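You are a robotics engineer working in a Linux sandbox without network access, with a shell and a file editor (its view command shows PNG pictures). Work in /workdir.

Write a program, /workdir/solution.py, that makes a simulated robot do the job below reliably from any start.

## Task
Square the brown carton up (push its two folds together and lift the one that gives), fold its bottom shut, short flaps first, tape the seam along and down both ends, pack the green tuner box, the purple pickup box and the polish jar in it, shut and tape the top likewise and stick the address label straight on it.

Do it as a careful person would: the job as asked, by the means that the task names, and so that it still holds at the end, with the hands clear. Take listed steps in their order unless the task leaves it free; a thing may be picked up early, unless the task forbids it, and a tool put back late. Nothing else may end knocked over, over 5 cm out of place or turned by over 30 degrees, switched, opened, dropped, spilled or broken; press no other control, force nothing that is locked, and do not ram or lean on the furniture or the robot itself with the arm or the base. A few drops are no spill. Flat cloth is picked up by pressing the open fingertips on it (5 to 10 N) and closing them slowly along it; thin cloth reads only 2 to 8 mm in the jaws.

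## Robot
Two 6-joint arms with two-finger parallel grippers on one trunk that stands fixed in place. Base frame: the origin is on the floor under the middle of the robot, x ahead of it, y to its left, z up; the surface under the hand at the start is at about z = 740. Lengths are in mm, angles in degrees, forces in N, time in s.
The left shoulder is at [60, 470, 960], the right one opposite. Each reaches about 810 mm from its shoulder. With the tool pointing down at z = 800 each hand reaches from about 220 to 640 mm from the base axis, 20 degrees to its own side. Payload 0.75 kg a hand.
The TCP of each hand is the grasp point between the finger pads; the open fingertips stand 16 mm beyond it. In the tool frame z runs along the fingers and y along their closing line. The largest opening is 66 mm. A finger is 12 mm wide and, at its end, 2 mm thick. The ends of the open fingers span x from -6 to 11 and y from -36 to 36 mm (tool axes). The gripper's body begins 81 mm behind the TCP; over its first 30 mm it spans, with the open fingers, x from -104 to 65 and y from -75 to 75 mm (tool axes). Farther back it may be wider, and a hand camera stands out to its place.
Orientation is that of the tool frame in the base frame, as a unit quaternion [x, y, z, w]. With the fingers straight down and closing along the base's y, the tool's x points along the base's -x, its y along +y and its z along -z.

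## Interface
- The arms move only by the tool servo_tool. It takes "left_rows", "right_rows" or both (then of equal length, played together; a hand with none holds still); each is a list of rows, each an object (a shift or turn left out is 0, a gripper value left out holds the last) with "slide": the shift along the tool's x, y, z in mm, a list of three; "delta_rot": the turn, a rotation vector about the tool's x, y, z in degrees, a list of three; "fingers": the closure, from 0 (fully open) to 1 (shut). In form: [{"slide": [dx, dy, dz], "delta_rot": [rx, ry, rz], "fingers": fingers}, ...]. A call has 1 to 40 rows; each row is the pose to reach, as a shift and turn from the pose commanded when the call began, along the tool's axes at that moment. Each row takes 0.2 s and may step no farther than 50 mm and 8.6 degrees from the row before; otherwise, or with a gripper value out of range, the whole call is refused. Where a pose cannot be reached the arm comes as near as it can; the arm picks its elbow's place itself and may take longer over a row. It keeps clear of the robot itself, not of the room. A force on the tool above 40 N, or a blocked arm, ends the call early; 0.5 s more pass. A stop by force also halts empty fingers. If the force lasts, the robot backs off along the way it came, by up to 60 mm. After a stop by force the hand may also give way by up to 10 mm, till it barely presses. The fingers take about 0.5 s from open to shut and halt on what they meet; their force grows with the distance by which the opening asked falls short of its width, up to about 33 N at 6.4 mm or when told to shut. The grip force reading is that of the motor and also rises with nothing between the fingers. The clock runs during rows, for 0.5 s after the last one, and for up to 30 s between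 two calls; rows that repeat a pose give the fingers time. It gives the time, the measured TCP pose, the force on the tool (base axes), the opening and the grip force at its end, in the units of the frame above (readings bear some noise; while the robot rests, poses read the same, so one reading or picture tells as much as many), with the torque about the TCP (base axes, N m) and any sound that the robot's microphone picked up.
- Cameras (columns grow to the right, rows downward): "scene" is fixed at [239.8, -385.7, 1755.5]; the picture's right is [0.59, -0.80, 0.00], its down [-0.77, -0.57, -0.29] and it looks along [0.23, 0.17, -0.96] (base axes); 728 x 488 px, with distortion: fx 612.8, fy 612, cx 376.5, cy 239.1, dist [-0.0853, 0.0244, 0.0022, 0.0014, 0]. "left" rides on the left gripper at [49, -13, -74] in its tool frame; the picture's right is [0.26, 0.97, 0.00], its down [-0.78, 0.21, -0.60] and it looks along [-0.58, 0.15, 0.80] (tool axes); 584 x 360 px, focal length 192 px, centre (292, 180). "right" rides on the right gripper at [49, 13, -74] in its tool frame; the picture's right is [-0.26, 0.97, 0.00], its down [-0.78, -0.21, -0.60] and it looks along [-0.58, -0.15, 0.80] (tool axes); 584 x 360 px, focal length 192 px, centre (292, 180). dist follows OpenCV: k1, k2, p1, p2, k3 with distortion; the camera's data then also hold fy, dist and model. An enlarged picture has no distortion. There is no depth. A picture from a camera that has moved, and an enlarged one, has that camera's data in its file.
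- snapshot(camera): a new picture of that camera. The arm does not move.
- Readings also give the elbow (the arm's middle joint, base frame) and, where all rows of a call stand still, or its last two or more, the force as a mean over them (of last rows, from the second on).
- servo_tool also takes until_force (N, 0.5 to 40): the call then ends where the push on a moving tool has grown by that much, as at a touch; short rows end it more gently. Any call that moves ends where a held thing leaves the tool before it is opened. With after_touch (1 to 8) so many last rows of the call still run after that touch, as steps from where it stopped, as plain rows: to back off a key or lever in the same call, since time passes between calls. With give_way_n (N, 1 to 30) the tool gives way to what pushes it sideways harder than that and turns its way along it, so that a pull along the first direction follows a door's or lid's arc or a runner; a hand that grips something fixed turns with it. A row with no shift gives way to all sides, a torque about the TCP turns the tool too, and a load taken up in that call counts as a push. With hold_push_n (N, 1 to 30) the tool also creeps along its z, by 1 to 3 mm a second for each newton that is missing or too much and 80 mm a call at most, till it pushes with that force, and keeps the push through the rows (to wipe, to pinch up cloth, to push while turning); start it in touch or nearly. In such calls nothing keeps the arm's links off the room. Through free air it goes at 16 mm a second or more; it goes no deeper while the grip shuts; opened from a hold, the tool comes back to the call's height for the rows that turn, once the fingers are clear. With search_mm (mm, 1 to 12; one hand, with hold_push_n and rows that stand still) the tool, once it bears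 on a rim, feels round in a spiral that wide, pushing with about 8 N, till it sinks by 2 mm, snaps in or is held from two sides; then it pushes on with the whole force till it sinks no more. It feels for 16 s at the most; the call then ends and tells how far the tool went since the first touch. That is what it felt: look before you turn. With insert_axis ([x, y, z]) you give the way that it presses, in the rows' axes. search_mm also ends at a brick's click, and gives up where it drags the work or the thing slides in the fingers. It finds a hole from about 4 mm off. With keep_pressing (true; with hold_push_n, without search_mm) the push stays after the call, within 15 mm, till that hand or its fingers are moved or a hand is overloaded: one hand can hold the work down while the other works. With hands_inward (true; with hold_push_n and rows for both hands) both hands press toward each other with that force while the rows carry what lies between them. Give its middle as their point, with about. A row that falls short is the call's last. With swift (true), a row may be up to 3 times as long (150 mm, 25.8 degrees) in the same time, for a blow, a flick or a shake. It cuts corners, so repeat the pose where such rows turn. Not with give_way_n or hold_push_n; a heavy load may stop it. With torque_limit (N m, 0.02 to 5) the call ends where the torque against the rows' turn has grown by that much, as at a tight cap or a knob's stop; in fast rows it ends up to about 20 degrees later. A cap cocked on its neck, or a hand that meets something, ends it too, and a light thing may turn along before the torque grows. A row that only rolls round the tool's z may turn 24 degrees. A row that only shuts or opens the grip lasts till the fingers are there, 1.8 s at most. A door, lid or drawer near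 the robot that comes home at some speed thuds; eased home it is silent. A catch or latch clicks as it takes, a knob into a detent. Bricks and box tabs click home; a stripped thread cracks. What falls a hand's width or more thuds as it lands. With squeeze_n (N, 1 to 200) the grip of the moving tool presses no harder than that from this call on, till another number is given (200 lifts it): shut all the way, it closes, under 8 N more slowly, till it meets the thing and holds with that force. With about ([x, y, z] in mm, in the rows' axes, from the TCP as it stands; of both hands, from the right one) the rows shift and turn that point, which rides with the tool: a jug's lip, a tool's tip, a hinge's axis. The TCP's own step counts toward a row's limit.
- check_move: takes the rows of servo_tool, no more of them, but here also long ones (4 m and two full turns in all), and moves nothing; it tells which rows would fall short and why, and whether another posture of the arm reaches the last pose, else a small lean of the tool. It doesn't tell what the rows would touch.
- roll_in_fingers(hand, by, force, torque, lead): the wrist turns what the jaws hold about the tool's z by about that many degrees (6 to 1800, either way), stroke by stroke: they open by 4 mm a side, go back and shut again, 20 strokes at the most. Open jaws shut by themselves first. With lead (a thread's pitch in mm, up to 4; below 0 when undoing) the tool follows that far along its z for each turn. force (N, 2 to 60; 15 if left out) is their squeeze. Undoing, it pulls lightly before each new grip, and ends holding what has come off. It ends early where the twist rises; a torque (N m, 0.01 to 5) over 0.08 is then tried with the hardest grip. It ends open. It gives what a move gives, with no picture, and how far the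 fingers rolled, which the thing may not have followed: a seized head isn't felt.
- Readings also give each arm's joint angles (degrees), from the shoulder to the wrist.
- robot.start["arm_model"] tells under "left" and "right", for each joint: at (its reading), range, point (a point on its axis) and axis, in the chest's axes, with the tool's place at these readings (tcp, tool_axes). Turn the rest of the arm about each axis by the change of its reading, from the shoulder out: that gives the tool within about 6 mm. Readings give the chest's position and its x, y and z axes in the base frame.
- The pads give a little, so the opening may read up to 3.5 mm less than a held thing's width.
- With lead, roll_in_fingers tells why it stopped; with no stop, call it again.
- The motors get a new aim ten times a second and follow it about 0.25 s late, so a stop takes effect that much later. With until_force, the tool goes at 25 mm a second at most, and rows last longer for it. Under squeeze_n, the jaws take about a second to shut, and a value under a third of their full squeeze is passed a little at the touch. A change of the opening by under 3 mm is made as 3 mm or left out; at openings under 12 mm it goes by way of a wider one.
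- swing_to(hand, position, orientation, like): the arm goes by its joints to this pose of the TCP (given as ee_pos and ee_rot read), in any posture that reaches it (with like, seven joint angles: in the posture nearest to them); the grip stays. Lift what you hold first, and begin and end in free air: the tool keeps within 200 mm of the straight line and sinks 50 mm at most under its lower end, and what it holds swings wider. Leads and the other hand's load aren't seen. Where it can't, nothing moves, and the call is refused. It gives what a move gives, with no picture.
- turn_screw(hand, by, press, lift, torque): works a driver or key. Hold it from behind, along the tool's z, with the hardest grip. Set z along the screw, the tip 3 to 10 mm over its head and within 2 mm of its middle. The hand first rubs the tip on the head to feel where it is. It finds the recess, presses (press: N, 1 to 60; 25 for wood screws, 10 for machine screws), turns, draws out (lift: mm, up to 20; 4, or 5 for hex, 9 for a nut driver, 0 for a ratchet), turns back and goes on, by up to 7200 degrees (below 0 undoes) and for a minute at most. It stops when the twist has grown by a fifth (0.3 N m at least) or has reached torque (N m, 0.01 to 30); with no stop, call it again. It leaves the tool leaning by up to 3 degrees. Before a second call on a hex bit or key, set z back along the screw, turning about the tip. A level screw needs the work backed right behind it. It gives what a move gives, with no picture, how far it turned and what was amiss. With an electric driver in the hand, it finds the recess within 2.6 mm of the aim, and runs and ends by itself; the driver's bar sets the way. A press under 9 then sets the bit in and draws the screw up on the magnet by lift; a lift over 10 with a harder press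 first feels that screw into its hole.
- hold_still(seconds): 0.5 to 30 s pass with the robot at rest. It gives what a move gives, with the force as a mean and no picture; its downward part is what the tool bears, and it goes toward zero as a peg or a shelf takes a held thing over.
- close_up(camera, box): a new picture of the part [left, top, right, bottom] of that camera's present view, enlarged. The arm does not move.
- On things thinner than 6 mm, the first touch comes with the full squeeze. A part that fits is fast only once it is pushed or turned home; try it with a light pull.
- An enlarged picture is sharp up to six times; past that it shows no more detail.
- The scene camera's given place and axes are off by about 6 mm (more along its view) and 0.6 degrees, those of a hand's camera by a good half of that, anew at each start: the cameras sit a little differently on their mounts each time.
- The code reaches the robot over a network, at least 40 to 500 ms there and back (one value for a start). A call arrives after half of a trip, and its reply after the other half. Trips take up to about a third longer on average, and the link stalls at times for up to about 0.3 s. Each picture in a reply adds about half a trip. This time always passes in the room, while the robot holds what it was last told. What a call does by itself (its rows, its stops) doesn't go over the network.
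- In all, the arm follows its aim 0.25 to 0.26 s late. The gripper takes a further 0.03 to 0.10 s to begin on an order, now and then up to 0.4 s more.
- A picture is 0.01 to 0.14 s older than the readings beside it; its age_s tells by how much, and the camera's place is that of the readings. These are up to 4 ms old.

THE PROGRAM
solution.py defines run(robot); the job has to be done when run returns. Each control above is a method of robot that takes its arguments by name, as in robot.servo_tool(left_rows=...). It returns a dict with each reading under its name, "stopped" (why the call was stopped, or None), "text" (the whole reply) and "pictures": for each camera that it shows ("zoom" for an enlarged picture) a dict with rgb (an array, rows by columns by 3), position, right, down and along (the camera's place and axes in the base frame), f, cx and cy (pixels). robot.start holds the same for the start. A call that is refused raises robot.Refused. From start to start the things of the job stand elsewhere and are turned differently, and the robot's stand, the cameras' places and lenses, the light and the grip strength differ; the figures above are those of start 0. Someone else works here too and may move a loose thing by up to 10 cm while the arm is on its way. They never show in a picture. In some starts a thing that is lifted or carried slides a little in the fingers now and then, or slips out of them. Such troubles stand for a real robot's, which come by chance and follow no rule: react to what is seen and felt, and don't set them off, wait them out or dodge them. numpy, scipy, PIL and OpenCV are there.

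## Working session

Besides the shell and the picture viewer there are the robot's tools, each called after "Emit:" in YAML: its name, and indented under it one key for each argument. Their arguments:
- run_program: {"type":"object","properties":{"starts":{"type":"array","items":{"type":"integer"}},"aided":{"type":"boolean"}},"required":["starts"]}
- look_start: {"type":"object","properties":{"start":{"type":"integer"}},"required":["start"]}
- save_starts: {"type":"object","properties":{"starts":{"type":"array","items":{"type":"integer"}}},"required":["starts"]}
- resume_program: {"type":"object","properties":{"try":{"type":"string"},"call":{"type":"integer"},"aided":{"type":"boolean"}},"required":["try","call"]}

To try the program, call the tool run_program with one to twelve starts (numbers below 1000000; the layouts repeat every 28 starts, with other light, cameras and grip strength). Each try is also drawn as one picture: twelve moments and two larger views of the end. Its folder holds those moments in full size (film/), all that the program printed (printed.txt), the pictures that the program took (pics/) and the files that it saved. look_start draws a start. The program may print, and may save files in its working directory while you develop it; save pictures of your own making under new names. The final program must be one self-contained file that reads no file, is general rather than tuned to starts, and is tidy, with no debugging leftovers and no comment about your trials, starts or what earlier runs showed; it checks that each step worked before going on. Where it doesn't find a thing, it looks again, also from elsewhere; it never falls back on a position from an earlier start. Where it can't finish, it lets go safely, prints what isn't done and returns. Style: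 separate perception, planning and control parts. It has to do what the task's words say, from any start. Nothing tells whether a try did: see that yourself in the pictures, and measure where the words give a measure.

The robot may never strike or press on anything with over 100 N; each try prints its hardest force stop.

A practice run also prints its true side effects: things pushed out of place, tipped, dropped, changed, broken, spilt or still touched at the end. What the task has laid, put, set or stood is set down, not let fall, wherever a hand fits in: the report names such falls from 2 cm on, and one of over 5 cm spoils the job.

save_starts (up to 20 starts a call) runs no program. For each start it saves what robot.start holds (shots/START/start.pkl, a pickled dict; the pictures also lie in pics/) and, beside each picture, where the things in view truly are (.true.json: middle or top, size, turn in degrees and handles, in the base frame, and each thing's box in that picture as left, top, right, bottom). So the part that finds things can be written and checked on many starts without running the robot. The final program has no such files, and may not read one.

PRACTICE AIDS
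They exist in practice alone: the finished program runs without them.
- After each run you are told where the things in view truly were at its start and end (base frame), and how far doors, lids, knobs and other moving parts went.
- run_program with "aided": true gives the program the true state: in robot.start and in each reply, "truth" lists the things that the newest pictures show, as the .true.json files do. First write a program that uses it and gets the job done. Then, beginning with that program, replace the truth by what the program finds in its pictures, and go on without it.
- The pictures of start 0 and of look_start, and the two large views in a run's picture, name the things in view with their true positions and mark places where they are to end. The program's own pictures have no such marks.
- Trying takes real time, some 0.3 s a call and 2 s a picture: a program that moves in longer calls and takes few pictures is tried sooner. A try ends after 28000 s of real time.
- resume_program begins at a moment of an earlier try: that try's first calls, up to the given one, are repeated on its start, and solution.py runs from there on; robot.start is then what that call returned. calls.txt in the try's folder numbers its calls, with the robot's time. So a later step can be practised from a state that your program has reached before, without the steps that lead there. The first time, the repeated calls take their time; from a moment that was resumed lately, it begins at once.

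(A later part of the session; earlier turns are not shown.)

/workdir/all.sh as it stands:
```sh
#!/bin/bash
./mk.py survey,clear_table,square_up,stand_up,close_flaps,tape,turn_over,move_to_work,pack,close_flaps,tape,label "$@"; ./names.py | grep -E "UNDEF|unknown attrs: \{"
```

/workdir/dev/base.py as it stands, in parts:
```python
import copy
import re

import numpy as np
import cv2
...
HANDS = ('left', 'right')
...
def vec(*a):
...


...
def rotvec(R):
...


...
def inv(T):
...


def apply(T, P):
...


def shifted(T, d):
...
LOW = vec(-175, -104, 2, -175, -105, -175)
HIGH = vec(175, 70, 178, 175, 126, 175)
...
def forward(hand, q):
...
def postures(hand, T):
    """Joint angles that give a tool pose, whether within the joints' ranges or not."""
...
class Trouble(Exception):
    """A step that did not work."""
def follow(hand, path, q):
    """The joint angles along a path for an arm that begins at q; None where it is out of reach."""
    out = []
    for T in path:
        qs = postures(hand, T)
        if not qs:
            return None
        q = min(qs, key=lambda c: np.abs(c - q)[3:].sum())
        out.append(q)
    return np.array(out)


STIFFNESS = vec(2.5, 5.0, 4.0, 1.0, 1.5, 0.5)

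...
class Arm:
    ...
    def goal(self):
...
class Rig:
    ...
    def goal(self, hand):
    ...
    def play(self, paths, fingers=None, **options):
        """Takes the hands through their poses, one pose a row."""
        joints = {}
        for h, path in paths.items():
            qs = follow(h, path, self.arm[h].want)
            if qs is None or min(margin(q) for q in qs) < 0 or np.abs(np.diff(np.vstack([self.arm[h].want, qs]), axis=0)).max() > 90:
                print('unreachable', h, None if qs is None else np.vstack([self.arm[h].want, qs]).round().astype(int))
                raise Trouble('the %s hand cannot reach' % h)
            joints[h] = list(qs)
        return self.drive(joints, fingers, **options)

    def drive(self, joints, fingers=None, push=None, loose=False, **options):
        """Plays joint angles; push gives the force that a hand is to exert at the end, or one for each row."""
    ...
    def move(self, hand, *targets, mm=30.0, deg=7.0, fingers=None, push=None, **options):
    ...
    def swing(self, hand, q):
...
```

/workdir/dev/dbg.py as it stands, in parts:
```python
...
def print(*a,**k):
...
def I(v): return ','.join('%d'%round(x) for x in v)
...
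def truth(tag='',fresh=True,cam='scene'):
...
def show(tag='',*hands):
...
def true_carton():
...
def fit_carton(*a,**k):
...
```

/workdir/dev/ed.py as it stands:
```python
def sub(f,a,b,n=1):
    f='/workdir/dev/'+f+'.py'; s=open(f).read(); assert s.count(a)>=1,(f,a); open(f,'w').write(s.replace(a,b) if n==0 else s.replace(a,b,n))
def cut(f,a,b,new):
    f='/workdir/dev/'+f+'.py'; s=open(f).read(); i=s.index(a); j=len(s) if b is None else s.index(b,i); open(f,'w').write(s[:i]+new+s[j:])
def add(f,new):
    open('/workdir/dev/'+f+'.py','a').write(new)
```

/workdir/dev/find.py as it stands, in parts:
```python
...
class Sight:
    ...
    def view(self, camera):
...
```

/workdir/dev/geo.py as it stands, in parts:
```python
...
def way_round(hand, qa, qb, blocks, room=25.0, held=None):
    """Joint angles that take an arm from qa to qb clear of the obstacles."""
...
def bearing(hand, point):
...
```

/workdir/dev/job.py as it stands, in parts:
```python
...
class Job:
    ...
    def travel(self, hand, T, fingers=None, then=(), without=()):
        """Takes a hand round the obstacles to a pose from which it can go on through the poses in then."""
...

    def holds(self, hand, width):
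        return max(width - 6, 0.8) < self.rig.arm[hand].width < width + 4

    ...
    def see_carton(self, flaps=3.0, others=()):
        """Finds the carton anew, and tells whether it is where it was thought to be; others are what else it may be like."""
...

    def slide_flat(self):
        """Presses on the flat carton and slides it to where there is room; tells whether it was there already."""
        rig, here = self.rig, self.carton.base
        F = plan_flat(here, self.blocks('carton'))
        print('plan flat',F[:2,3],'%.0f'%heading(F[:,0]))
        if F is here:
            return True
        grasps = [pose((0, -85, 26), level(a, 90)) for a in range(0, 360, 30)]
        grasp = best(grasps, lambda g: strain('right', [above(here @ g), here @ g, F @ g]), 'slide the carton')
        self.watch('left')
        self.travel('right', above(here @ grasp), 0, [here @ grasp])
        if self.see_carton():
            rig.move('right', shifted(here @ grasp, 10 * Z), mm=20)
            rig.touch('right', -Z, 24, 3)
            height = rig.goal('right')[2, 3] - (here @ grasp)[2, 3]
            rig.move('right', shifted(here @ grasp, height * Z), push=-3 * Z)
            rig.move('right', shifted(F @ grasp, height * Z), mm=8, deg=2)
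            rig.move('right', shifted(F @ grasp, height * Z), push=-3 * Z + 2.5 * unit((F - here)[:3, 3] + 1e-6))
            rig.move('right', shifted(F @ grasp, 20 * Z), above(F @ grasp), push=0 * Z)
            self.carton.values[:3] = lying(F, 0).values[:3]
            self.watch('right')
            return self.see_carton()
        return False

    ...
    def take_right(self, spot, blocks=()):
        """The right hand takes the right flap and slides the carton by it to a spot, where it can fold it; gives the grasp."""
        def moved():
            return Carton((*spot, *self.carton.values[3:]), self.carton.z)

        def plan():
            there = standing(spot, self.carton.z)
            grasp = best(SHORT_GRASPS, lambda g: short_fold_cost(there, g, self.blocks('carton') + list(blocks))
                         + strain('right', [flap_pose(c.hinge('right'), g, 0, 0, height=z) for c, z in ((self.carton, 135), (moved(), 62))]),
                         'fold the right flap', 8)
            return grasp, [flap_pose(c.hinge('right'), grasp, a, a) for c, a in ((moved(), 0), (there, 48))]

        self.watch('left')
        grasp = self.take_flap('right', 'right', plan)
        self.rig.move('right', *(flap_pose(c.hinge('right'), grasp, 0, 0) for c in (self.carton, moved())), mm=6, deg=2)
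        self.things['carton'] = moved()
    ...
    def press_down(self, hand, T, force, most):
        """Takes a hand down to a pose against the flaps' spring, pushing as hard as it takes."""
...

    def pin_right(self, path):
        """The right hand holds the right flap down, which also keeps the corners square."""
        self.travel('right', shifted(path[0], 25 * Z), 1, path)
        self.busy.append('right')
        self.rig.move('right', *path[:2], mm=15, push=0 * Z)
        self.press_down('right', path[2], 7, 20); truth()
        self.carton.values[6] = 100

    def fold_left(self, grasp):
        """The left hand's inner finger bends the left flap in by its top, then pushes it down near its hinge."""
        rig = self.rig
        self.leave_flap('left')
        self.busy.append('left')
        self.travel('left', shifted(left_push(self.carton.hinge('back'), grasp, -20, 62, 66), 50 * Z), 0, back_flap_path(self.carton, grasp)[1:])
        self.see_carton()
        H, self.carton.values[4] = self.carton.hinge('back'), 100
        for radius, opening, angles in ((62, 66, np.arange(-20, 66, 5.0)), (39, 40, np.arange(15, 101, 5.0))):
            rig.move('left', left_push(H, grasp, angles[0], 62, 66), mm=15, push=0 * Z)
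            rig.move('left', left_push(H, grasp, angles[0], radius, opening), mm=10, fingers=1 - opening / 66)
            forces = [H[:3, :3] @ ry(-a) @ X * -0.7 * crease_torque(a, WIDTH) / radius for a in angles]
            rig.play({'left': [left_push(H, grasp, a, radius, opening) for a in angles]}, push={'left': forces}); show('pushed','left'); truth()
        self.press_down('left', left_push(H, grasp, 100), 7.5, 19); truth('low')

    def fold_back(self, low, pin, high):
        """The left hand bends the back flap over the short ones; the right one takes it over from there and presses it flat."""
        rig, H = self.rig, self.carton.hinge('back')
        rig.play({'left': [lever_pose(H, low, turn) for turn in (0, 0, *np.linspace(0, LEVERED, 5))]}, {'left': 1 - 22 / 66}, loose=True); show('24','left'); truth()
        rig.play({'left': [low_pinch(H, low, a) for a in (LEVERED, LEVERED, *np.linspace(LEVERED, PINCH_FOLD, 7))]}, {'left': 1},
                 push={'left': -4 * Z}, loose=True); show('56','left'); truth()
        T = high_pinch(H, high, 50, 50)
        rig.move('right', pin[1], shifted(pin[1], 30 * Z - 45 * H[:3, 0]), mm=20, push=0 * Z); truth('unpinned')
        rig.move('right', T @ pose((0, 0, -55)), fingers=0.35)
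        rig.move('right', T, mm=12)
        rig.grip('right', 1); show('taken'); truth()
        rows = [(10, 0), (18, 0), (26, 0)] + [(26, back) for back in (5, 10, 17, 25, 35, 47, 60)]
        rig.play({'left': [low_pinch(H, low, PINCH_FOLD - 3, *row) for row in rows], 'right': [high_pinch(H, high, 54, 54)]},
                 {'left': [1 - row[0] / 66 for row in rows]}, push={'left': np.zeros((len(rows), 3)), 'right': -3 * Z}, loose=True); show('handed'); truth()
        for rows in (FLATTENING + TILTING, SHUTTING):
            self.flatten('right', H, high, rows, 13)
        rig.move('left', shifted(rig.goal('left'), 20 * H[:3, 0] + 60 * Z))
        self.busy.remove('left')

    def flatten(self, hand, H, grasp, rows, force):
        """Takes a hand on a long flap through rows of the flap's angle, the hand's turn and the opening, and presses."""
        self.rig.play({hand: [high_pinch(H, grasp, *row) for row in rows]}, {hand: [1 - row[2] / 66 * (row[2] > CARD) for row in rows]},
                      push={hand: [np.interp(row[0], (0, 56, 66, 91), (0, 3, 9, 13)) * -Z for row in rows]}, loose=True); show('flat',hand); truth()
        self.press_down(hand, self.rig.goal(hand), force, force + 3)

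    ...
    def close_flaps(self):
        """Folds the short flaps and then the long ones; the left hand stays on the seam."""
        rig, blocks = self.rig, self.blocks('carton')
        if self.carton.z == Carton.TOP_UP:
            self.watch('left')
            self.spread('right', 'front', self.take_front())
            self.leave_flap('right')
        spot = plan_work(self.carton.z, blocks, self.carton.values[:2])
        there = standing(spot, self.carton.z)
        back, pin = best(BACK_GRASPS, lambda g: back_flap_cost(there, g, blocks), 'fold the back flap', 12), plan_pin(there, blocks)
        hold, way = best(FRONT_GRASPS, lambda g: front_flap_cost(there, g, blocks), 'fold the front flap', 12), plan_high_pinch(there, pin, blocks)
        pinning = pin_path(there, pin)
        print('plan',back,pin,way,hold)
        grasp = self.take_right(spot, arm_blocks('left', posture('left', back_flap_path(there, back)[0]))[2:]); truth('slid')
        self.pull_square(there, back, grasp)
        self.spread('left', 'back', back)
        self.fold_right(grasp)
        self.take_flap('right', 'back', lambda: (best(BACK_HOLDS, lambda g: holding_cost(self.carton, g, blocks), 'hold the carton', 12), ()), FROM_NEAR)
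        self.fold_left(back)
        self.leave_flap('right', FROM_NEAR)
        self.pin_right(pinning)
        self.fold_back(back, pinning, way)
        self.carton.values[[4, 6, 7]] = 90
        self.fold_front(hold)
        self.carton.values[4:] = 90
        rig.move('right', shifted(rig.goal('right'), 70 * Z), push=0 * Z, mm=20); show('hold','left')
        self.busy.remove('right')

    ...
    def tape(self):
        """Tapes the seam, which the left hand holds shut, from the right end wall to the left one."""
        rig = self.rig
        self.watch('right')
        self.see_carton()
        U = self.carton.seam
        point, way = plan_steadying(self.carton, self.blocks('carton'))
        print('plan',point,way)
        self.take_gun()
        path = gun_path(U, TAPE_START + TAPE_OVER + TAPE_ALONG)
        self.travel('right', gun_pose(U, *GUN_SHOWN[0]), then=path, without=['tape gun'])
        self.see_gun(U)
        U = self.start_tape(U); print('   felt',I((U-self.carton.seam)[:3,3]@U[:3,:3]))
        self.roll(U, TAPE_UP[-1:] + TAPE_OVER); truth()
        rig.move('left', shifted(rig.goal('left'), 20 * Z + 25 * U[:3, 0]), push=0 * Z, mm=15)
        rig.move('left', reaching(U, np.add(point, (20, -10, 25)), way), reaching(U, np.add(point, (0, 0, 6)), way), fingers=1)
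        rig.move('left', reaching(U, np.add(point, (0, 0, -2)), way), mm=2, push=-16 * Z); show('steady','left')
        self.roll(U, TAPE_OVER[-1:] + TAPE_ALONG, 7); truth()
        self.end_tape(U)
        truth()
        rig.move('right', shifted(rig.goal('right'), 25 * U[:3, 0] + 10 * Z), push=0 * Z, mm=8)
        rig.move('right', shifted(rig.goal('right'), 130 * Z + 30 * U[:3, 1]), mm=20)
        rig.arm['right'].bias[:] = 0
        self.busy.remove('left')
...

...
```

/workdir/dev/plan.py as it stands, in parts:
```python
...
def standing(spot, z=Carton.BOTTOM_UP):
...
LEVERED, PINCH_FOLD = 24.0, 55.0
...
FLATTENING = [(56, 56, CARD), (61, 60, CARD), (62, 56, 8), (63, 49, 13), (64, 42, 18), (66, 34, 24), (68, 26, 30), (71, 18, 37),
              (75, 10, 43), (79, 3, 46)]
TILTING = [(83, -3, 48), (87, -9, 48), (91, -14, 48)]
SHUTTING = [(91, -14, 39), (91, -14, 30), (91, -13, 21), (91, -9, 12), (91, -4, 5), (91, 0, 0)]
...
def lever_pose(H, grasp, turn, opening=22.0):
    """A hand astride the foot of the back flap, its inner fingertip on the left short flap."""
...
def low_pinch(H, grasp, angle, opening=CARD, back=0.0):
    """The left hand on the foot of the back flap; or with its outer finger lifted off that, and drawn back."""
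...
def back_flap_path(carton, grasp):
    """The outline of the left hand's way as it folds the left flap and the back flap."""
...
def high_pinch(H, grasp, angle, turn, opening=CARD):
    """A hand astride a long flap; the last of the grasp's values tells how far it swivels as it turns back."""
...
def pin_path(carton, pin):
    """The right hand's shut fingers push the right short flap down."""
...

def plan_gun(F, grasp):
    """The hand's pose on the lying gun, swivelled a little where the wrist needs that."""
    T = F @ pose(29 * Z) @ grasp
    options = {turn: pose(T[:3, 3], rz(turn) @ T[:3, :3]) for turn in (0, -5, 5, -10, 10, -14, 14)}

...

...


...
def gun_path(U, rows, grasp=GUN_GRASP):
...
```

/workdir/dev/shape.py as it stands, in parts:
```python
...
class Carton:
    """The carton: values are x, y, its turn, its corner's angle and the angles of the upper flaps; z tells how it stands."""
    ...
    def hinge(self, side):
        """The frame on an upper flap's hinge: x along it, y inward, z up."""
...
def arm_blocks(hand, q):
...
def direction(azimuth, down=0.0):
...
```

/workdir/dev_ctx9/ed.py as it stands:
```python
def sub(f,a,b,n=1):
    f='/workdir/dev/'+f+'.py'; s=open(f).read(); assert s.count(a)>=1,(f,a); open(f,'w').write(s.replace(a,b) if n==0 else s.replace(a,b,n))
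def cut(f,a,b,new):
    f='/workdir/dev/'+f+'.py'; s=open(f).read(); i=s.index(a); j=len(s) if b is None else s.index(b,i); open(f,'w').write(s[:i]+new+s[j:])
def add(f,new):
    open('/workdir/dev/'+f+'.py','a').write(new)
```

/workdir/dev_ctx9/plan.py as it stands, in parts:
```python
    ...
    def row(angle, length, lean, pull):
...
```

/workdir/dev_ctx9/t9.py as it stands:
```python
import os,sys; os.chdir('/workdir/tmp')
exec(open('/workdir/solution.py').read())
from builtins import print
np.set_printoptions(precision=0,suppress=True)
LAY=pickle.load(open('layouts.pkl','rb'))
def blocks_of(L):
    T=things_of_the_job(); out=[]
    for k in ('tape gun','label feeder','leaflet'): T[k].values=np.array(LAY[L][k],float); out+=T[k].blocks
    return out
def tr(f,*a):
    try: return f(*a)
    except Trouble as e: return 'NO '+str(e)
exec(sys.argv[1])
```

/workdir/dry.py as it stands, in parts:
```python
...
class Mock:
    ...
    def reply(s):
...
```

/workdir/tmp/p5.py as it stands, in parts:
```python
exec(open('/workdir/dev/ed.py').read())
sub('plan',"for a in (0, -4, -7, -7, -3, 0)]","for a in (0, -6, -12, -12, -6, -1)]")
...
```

```bash
cd /workdir; cat > /tmp/e.py <<'E'
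exec(open('/workdir/dev/ed.py').read())
sub('base','''STIFFNESS = vec(''','''def nearest(hand, T, q):
    """The joint angles, not far from q, that give a pose; where it is just out of reach, those that come nearest to it."""
    low, high = np.maximum(LOW + 0.3, (-180, -180, 17, -180, -180, -180)), HIGH - 0.3
    exact = min(postures(hand, T), key=lambda c: np.abs(c - q)[3:].sum(), default=None)
    if exact is not None and (exact >= low).all() and (exact <= high).all() and np.abs(exact - q).max() < 90:
        return exact

    def miss(v):
        D = inv(T) @ forward(hand, v)
        return np.concatenate([apply(D, (0, 0, 16)) - (0, 0, 16), 3 * rotvec(D[:3, :3]), 0.02 * (v - q)])

    found = least_squares(miss, np.clip(q, low + 0.1, high - 0.1), bounds=(low, high), max_nfev=30)
    print('   nearest', hand, I(found.fun[:6]), I(found.x))
    if np.linalg.norm(found.fun[:6]) > 60:
        raise Trouble('the %s hand cannot reach' % hand)
    return found.x


STIFFNESS = vec(''')
cut('base','''        joints = {}
        for h, path in paths.items():''','''        return self.drive(joints, fingers, **options)''','''        joints = {h: list(accumulate(path, lambda q, T: nearest(h, T, q), initial=self.arm[h].want))[1:] for h, path in paths.items()}
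''')
sub('base','import re\n','import re\nfrom itertools import accumulate\n')
cut('job','''        qs = postures(hand, T)
        if not qs or margin''','''    def holds(''','''        qs = postures(hand, T) or postures(hand, shifted(T, 60 * direction(bearing(hand, T[:3, 3]) + 180))) or [rig.arm[hand].want] * 2
        q = nearest(hand, T, qs[flip])
        blocks = self.blocks(*without) + arm_blocks(other, rig.arm[other].q)
        rig.drive({hand: way_round(hand, rig.arm[hand].want, q, blocks, held=self.held[hand])},
                  None if fingers is None else {hand: fingers}, push={hand: np.zeros(3)})
        if not rig.reply['stopped'] and not (rig.arm[hand].in_step and np.linalg.norm(rig.arm[hand].lag) < 14):
            rig.swing(hand, q)

''')
sub('job','''    def slide_flat(self):''','''    def follow_carton(self):
        """Sees how far the carton has given way to the hands, which stay on it."""
        carton, agreement = fit_carton([self.sight.view(camera) for camera in HANDS + ('scene',)], self.carton, 8.0)
        print('   follow #%d %.2f'%(self.rig.robot.n,agreement),I(carton.values))
        if agreement > 0.6:
            self.carton.values[:4] = carton.values[:4]; print('     err',true_carton())

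    def slide_flat(self):''')
cut('job','''    def pin_right(self, path):''','''    def fold_left(''','''    def pin_right(self, pin):
        """The right hand holds the right flap down, which also keeps the corners square."""
        path = pin_path(self.carton, pin)
        self.travel('right', shifted(path[0], 25 * Z), 1, path)
        self.busy.append('right')
        self.follow_carton()
        path = pin_path(self.carton, pin)
        self.rig.move('right', *path[:2], mm=15, push=0 * Z)
        self.press_down('right', path[2], 7, 20); truth()
        self.carton.values[6] = 100
        self.follow_carton()

''')
sub('job','''back_flap_path(self.carton, grasp)[1:])
        self.see_carton()
''','''back_flap_path(self.carton, grasp)[1:])
        self.follow_carton()
''')
sub('job','''        rig, H = self.rig, self.carton.hinge('back')
        rig.play({'left': [lever_pose(H, low, turn) for turn in (0, 0, *np''','''        rig, H, pin = self.rig, self.carton.hinge('back'), pin_path(self.carton, pin)
        rig.play({'left': [lever_pose(H, low, turn) for turn in (0, 0, *np''')
cut('job','''        rows = [(10, 0), (18, 0), (26, 0)]''','''    def flatten(''','''        rows = [(10, 0), (18, 0), (26, 0)] + [(26, back) for back in (5, 10, 17, 25, 35, 47, 60)]
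        path = [low_pinch(H, low, PINCH_FOLD - 3, *row) for row in rows]
        path += [shifted(path[-1], x * H[:3, 0]) for x in (10, 20, 30, 40)]
        rig.play({'left': path, 'right': [high_pinch(H, high, 54, 54)]}, {'left': [1 - row[0] / 66 for row in rows]},
                 push={'left': np.zeros((len(path), 3)), 'right': -3 * Z}, loose=True); show('handed'); truth()
        for rows in (FLATTENING + TILTING, SHUTTING):
            self.flatten('right', H, high, rows, 13)
        rig.move('left', shifted(rig.goal('left'), 60 * Z))
        self.busy.remove('left')

''')
sub('job','''        pinning = pin_path(there, pin)
''','')
sub('job','self.pin_right(pinning)','self.pin_right(pin)')
sub('job','self.fold_back(back, pinning, way)','self.fold_back(back, pin, way)')
sub('job','''        rig.move('right', shifted(rig.goal('right'), 25 * U[:3, 0] + 10 * Z), push=0 * Z, mm=8)
        rig.move('right', shifted(rig.goal('right'), 130 * Z + 30 * U[:3, 1]), mm=20)
''','''        rig.move('right', shifted(rig.goal('right'), 25 * U[:3, 0] + 10 * Z), push=0 * Z, mm=8)
        rig.move('right', *gun_path(U, TAPE_OFF, self.on_gun), mm=20)
''')
sub('plan','''

def plan_gun(''','''TAPE_OFF = [(168, -15, 50), (168, 30, 58), (150, 75, 58)]


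def plan_gun(''')
E
python3 /tmp/e.py; sed -n '/def play/,/def drive/p' dev/base.py; head -12 dev/base.py; grep -n "^TAPE_OFF" -B3 -A3 dev/plan.py | cut -c1-100; ./all.sh; python3 dev/t9.py "
for z in (Carton.BOTTOM_UP,Carton.TOP_UP):
  for spot in [(400,-200,30),(400,-190,37),(410,-170,30),(420,-180,44),(430,-160,44),(420,-180,51)]:
    U=standing(spot,z).seam
    print(z,spot,[why('right',gun_path(U,[r])) for r in TAPE_CUT[-1:]+[(163,-60,39)]+TAPE_OFF+[(168,-15,40),(168,30,45),(150,75,45),(168,-15,60),(168,30,70),(150,75,70)]])
"
```

```text
    def play(self, paths, fingers=None, **options):
        """Takes the hands through their poses, one pose a row."""
        joints = {h: list(accumulate(path, lambda q, T: nearest(h, T, q), initial=self.arm[h].want))[1:] for h, path in paths.items()}
        return self.drive(joints, fingers, **options)

    def drive(self, joints, fingers=None, push=None, loose=False, **options):
import copy
import re
from itertools import accumulate

import numpy as np
import cv2
from scipy.optimize import least_squares
from scipy.spatial.transform import Rotation

HANDS = ('left', 'right')
SIDE = {'left': 1.0, 'right': -1.0}
TABLE = 740.0
314-TAPE_ALONG = [(45, 17, 8, 3, -10), (70, 17, 32, 3, -9), (100, 17, 58, 2, -8)]
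315-TAPE_DOWN = [(135.5, 6, 59, 0, -5), (135.5, -8, 61, -2, -4), (135.5, -14, 61, -4, -3), (135.5, -
316-TAPE_CUT = [(136, -48, 44, -4, -3), (138, -52, 37, -4, -3), (138, -60, 37, -4, -3), (138, -67, 3
317:TAPE_OFF = [(168, -15, 50), (168, 30, 58), (150, 75, 58)]
318-
319-
320-def plan_gun(F, grasp):Traceback (most recent call last):
  File "/workdir/dev/t9.py", line 39, in <module>
    exec(sys.argv[1])
    ~~~~^^^^^^^^^^^^^
  File "<string>", line 5, in <module>
  File "/workdir/dev/t9.py", line 37, in why
    v.update(elb=qs[:,2].min()-18,fold=160-qs[:,2].max(),w=np.abs(qs[:,4]).min()-4,pl=PLATFORM.distance(P).min()-8,po=POST.distance(P).min(),st=60-np.abs(np.diff(qs,axis=0)).max())
                                                                                                                                                   ~~~~~~~~~~~~~~~~~~~~~~~~~~~~~~^^
    return umr_maximum(a, axis, None, out, keepdims, initial, where)
ValueError: zero-size array to reduction operation maximum which has no identity
```

```bash
cd /workdir; python3 dev/t9.py "
for z in (Carton.BOTTOM_UP,Carton.TOP_UP):
  for spot in [(400,-200,30),(400,-190,37),(410,-170,30),(420,-180,44),(430,-160,44),(420,-180,51)]:
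    U=standing(spot,z).seam
    print(z,spot,*[why('right',gun_path(U,[r,r])) for r in TAPE_CUT[-1:]+[(163,-60,39)]+TAPE_OFF+[(168,-15,40),(168,30,45),(150,75,45),(168,-15,60),(168,30,70),(150,75,70)]])
"
```

```text
876.5 (400, -200, 30) J2:46 J2:43 J2:34/61 J2:27/46 elb26/44 J2:43 J5:38/57 elb35/53 J2:25/51 J2:16/34 elb19/37
876.5 (400, -190, 37) J2:51 J2:49 J2:41 J2:36/61 J5:37/60 J2:50 J5:44 J5:42 J2:33 J2:27/55 J2:32/56
876.5 (410, -170, 30) J2:40 J2:37 J2:26/45 far far J2:36/57 elb23/41 elb18/36 elb12/30 far far
876.5 (420, -180, 44) w54 J2:54 J2:48 J2:44 J5:44 J2:55 J5:52 J5:50 J2:41 J2:36 J5:40
876.5 (430, -160, 44) J2:53 J2:51 J2:44 J2:40 J2:44 J2:52 J2:49 J5:50 J2:37 J2:32 J2:37
876.5 (420, -180, 51) w49 w52 J2:56 J5:50 J5:50 w57 J5:57 J5:56 J2:49 J5:44 J5:44
793.5 (400, -200, 30) J2:40 J2:38 J2:30 J2:25/57 J2:31/60 J2:40 J2:38 J2:42 J2:20/58 J2:13/45 J2:20/50
793.5 (400, -190, 37) J2:44 J2:42 J2:36 J2:32 J2:38 J2:45 J2:44 J2:49 J2:27 J2:22 J2:29
793.5 (410, -170, 30) J2:34 J2:32 J2:23/56 J2:16/40 J2:22/44 J2:33 J2:30/58 J2:35/57 J2:11/42 far J2:9/28
793.5 (420, -180, 44) J2:48 J2:47 J2:42 J2:39 J2:45 J2:50 J2:50 J2:55 J2:34 J2:30 J2:36
793.5 (430, -160, 44) J2:45 J2:44 J2:39 J2:36 J2:41 J2:47 J2:46 J2:51 J2:30 J2:26 J2:32
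793.5 (420, -180, 51) fold43 fold47 J2:49 J2:47 J2:53 fold51 fold57 w59 J2:41 J2:38 J2:44
```

```bash
cd /workdir; sed -i 's/^TAPE_OFF = .*/TAPE_OFF = [(168, -15, 40), (168, 30, 40), (145, 75, 40)]/' dev/plan.py; ./all.sh; python3 dev/t9.py "
for spot in [(400,-200,30),(400,-200,37),(400,-180,37),(420,-180,44)]:
  sq=standing(spot)
  for corner in (90,82,64):
    c=Carton((*spot,corner,0,0,0,0),Carton.BOTTOM_UP); d=(sq.hinge('back')-c.hinge('back'))[:3,3]
    o=[]
    for s in (0,0.5,1):
      m=Carton((*(np.array(spot[:2])+s*d[:2]),spot[2],corner,0,0,0,0),Carton.BOTTOM_UP)
      o+=[why('left',[flap_pose(m.hinge('back'),(90,45,180),0,0,height=h)]*2) for h in (135,62)]+['%d |'%room_for(m,[PLATFORM])]
    print(spot,corner,d,*o)
"
```

```text
(400, -200, 30) 90 [0. 0. 0.] elb26/44 J2:35/60 83 | elb26/44 J2:35/60 83 | elb26/44 J2:35/60 83 |
(400, -200, 30) 82 [-5. 11.  0.] elb18/36 J2:32/55 78 | elb23/41 J2:34/57 75 | elb26/44 J2:35/60 72 |
(400, -200, 30) 64 [-11.  37.   0.] far elb23/41 72 | elb13/31 J2:30/51 66 | elb26/44 J2:35/60 60 |
(400, -200, 37) 90 [0. 0. 0.] elb32/50 w34 77 | elb32/50 w34 77 | elb32/50 w34 77 |
(400, -200, 37) 82 [-6. 10.  0.] elb25/43 J2:35/59 70 | elb29/47 w35 67 | elb32/50 w34 64 |
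(400, -200, 37) 64 [-16.  35.   0.] elb0/18 J2:28/46 61 | elb21/39 J2:33/56 53 | elb32/50 w34 45 |
(400, -180, 37) 90 [0. 0. 0.] elb40/58 w32 77 | elb40/58 w32 77 | elb40/58 w32 77 |
(400, -180, 37) 82 [-6. 10.  0.] elb34/52 w33 70 | elb37/55 w33 67 | elb40/58 w32 64 |
(400, -180, 37) 64 [-16.  35.   0.] elb19/37 J2:33/55 61 | elb31/49 w35 53 | elb40/58 w32 45 |
(420, -180, 44) 90 [0. 0. 0.] elb38/56 w34 92 | elb38/56 w34 92 | elb38/56 w34 92 |
(420, -180, 44) 82 [-8.  9.  0.] elb32/50 w35 85 | elb35/53 w34 81 | elb38/56 w34 77 |
(420, -180, 44) 64 [-20.  33.   0.] elb16/34 J2:31/53 73 | elb29/47 J2:36 63 | elb38/56 w34 53 |
```

```bash
cd /workdir; cat > /tmp/e.py <<'E'
exec(open('/workdir/dev/ed.py').read())
sub('job','''        def moved():
            return Carton((*spot, *self.carton.values[3:]), self.carton.z)

        def plan():
            there = standing(spot, self.carton.z)
''','''        there = standing(spot, self.carton.z)

        def moved():
            carton = Carton((*spot, *self.carton.values[3:]), self.carton.z)
            carton.values[:2] += 0.7 * (there.hinge('back') - carton.hinge('back'))[:2, 3]
            return carton

        def plan():
''')
E
python3 /tmp/e.py; ./all.sh; ./dry.py 5 | tail -3
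```

```text
dry ok 5 t=884 cpu 37 plan flat [491. -70.] 5 plan (-90, 0) 0 0.0 plan (390, -170, 40) (1, 50, 5, 0) plan work (400, -200, 30) 1.1 plan (90, 45, 180) (-83, 40, 0, 42, 180) (-88, -68, 180, -10) (-97, -38, 0, 0) plan (55, -68, 5.75) [140, 30, 0] plan (390, -140, 12) {'left': (10, 20, 180), 'right': (50, 12, 0)} plan work (420, -180, 44) 1.3 plan pack polis 0,0,26 9,49,-87 0.1 plan pack green 0,0,26 26,0,-97 0.1 plan pack purpl 0,0,26 -50,0,-87 0.1 plan work (420, -180, 44) 1.2 plan (90, 45, 180) (-83, 40, 0, 42, 180) (-97, -52, 180, -10) (-97, -38, 0, 0) plan (55, -68, 5.75) [130, 40, 0] plan label (10, -35, -90) 12 [26, 0] ?
```

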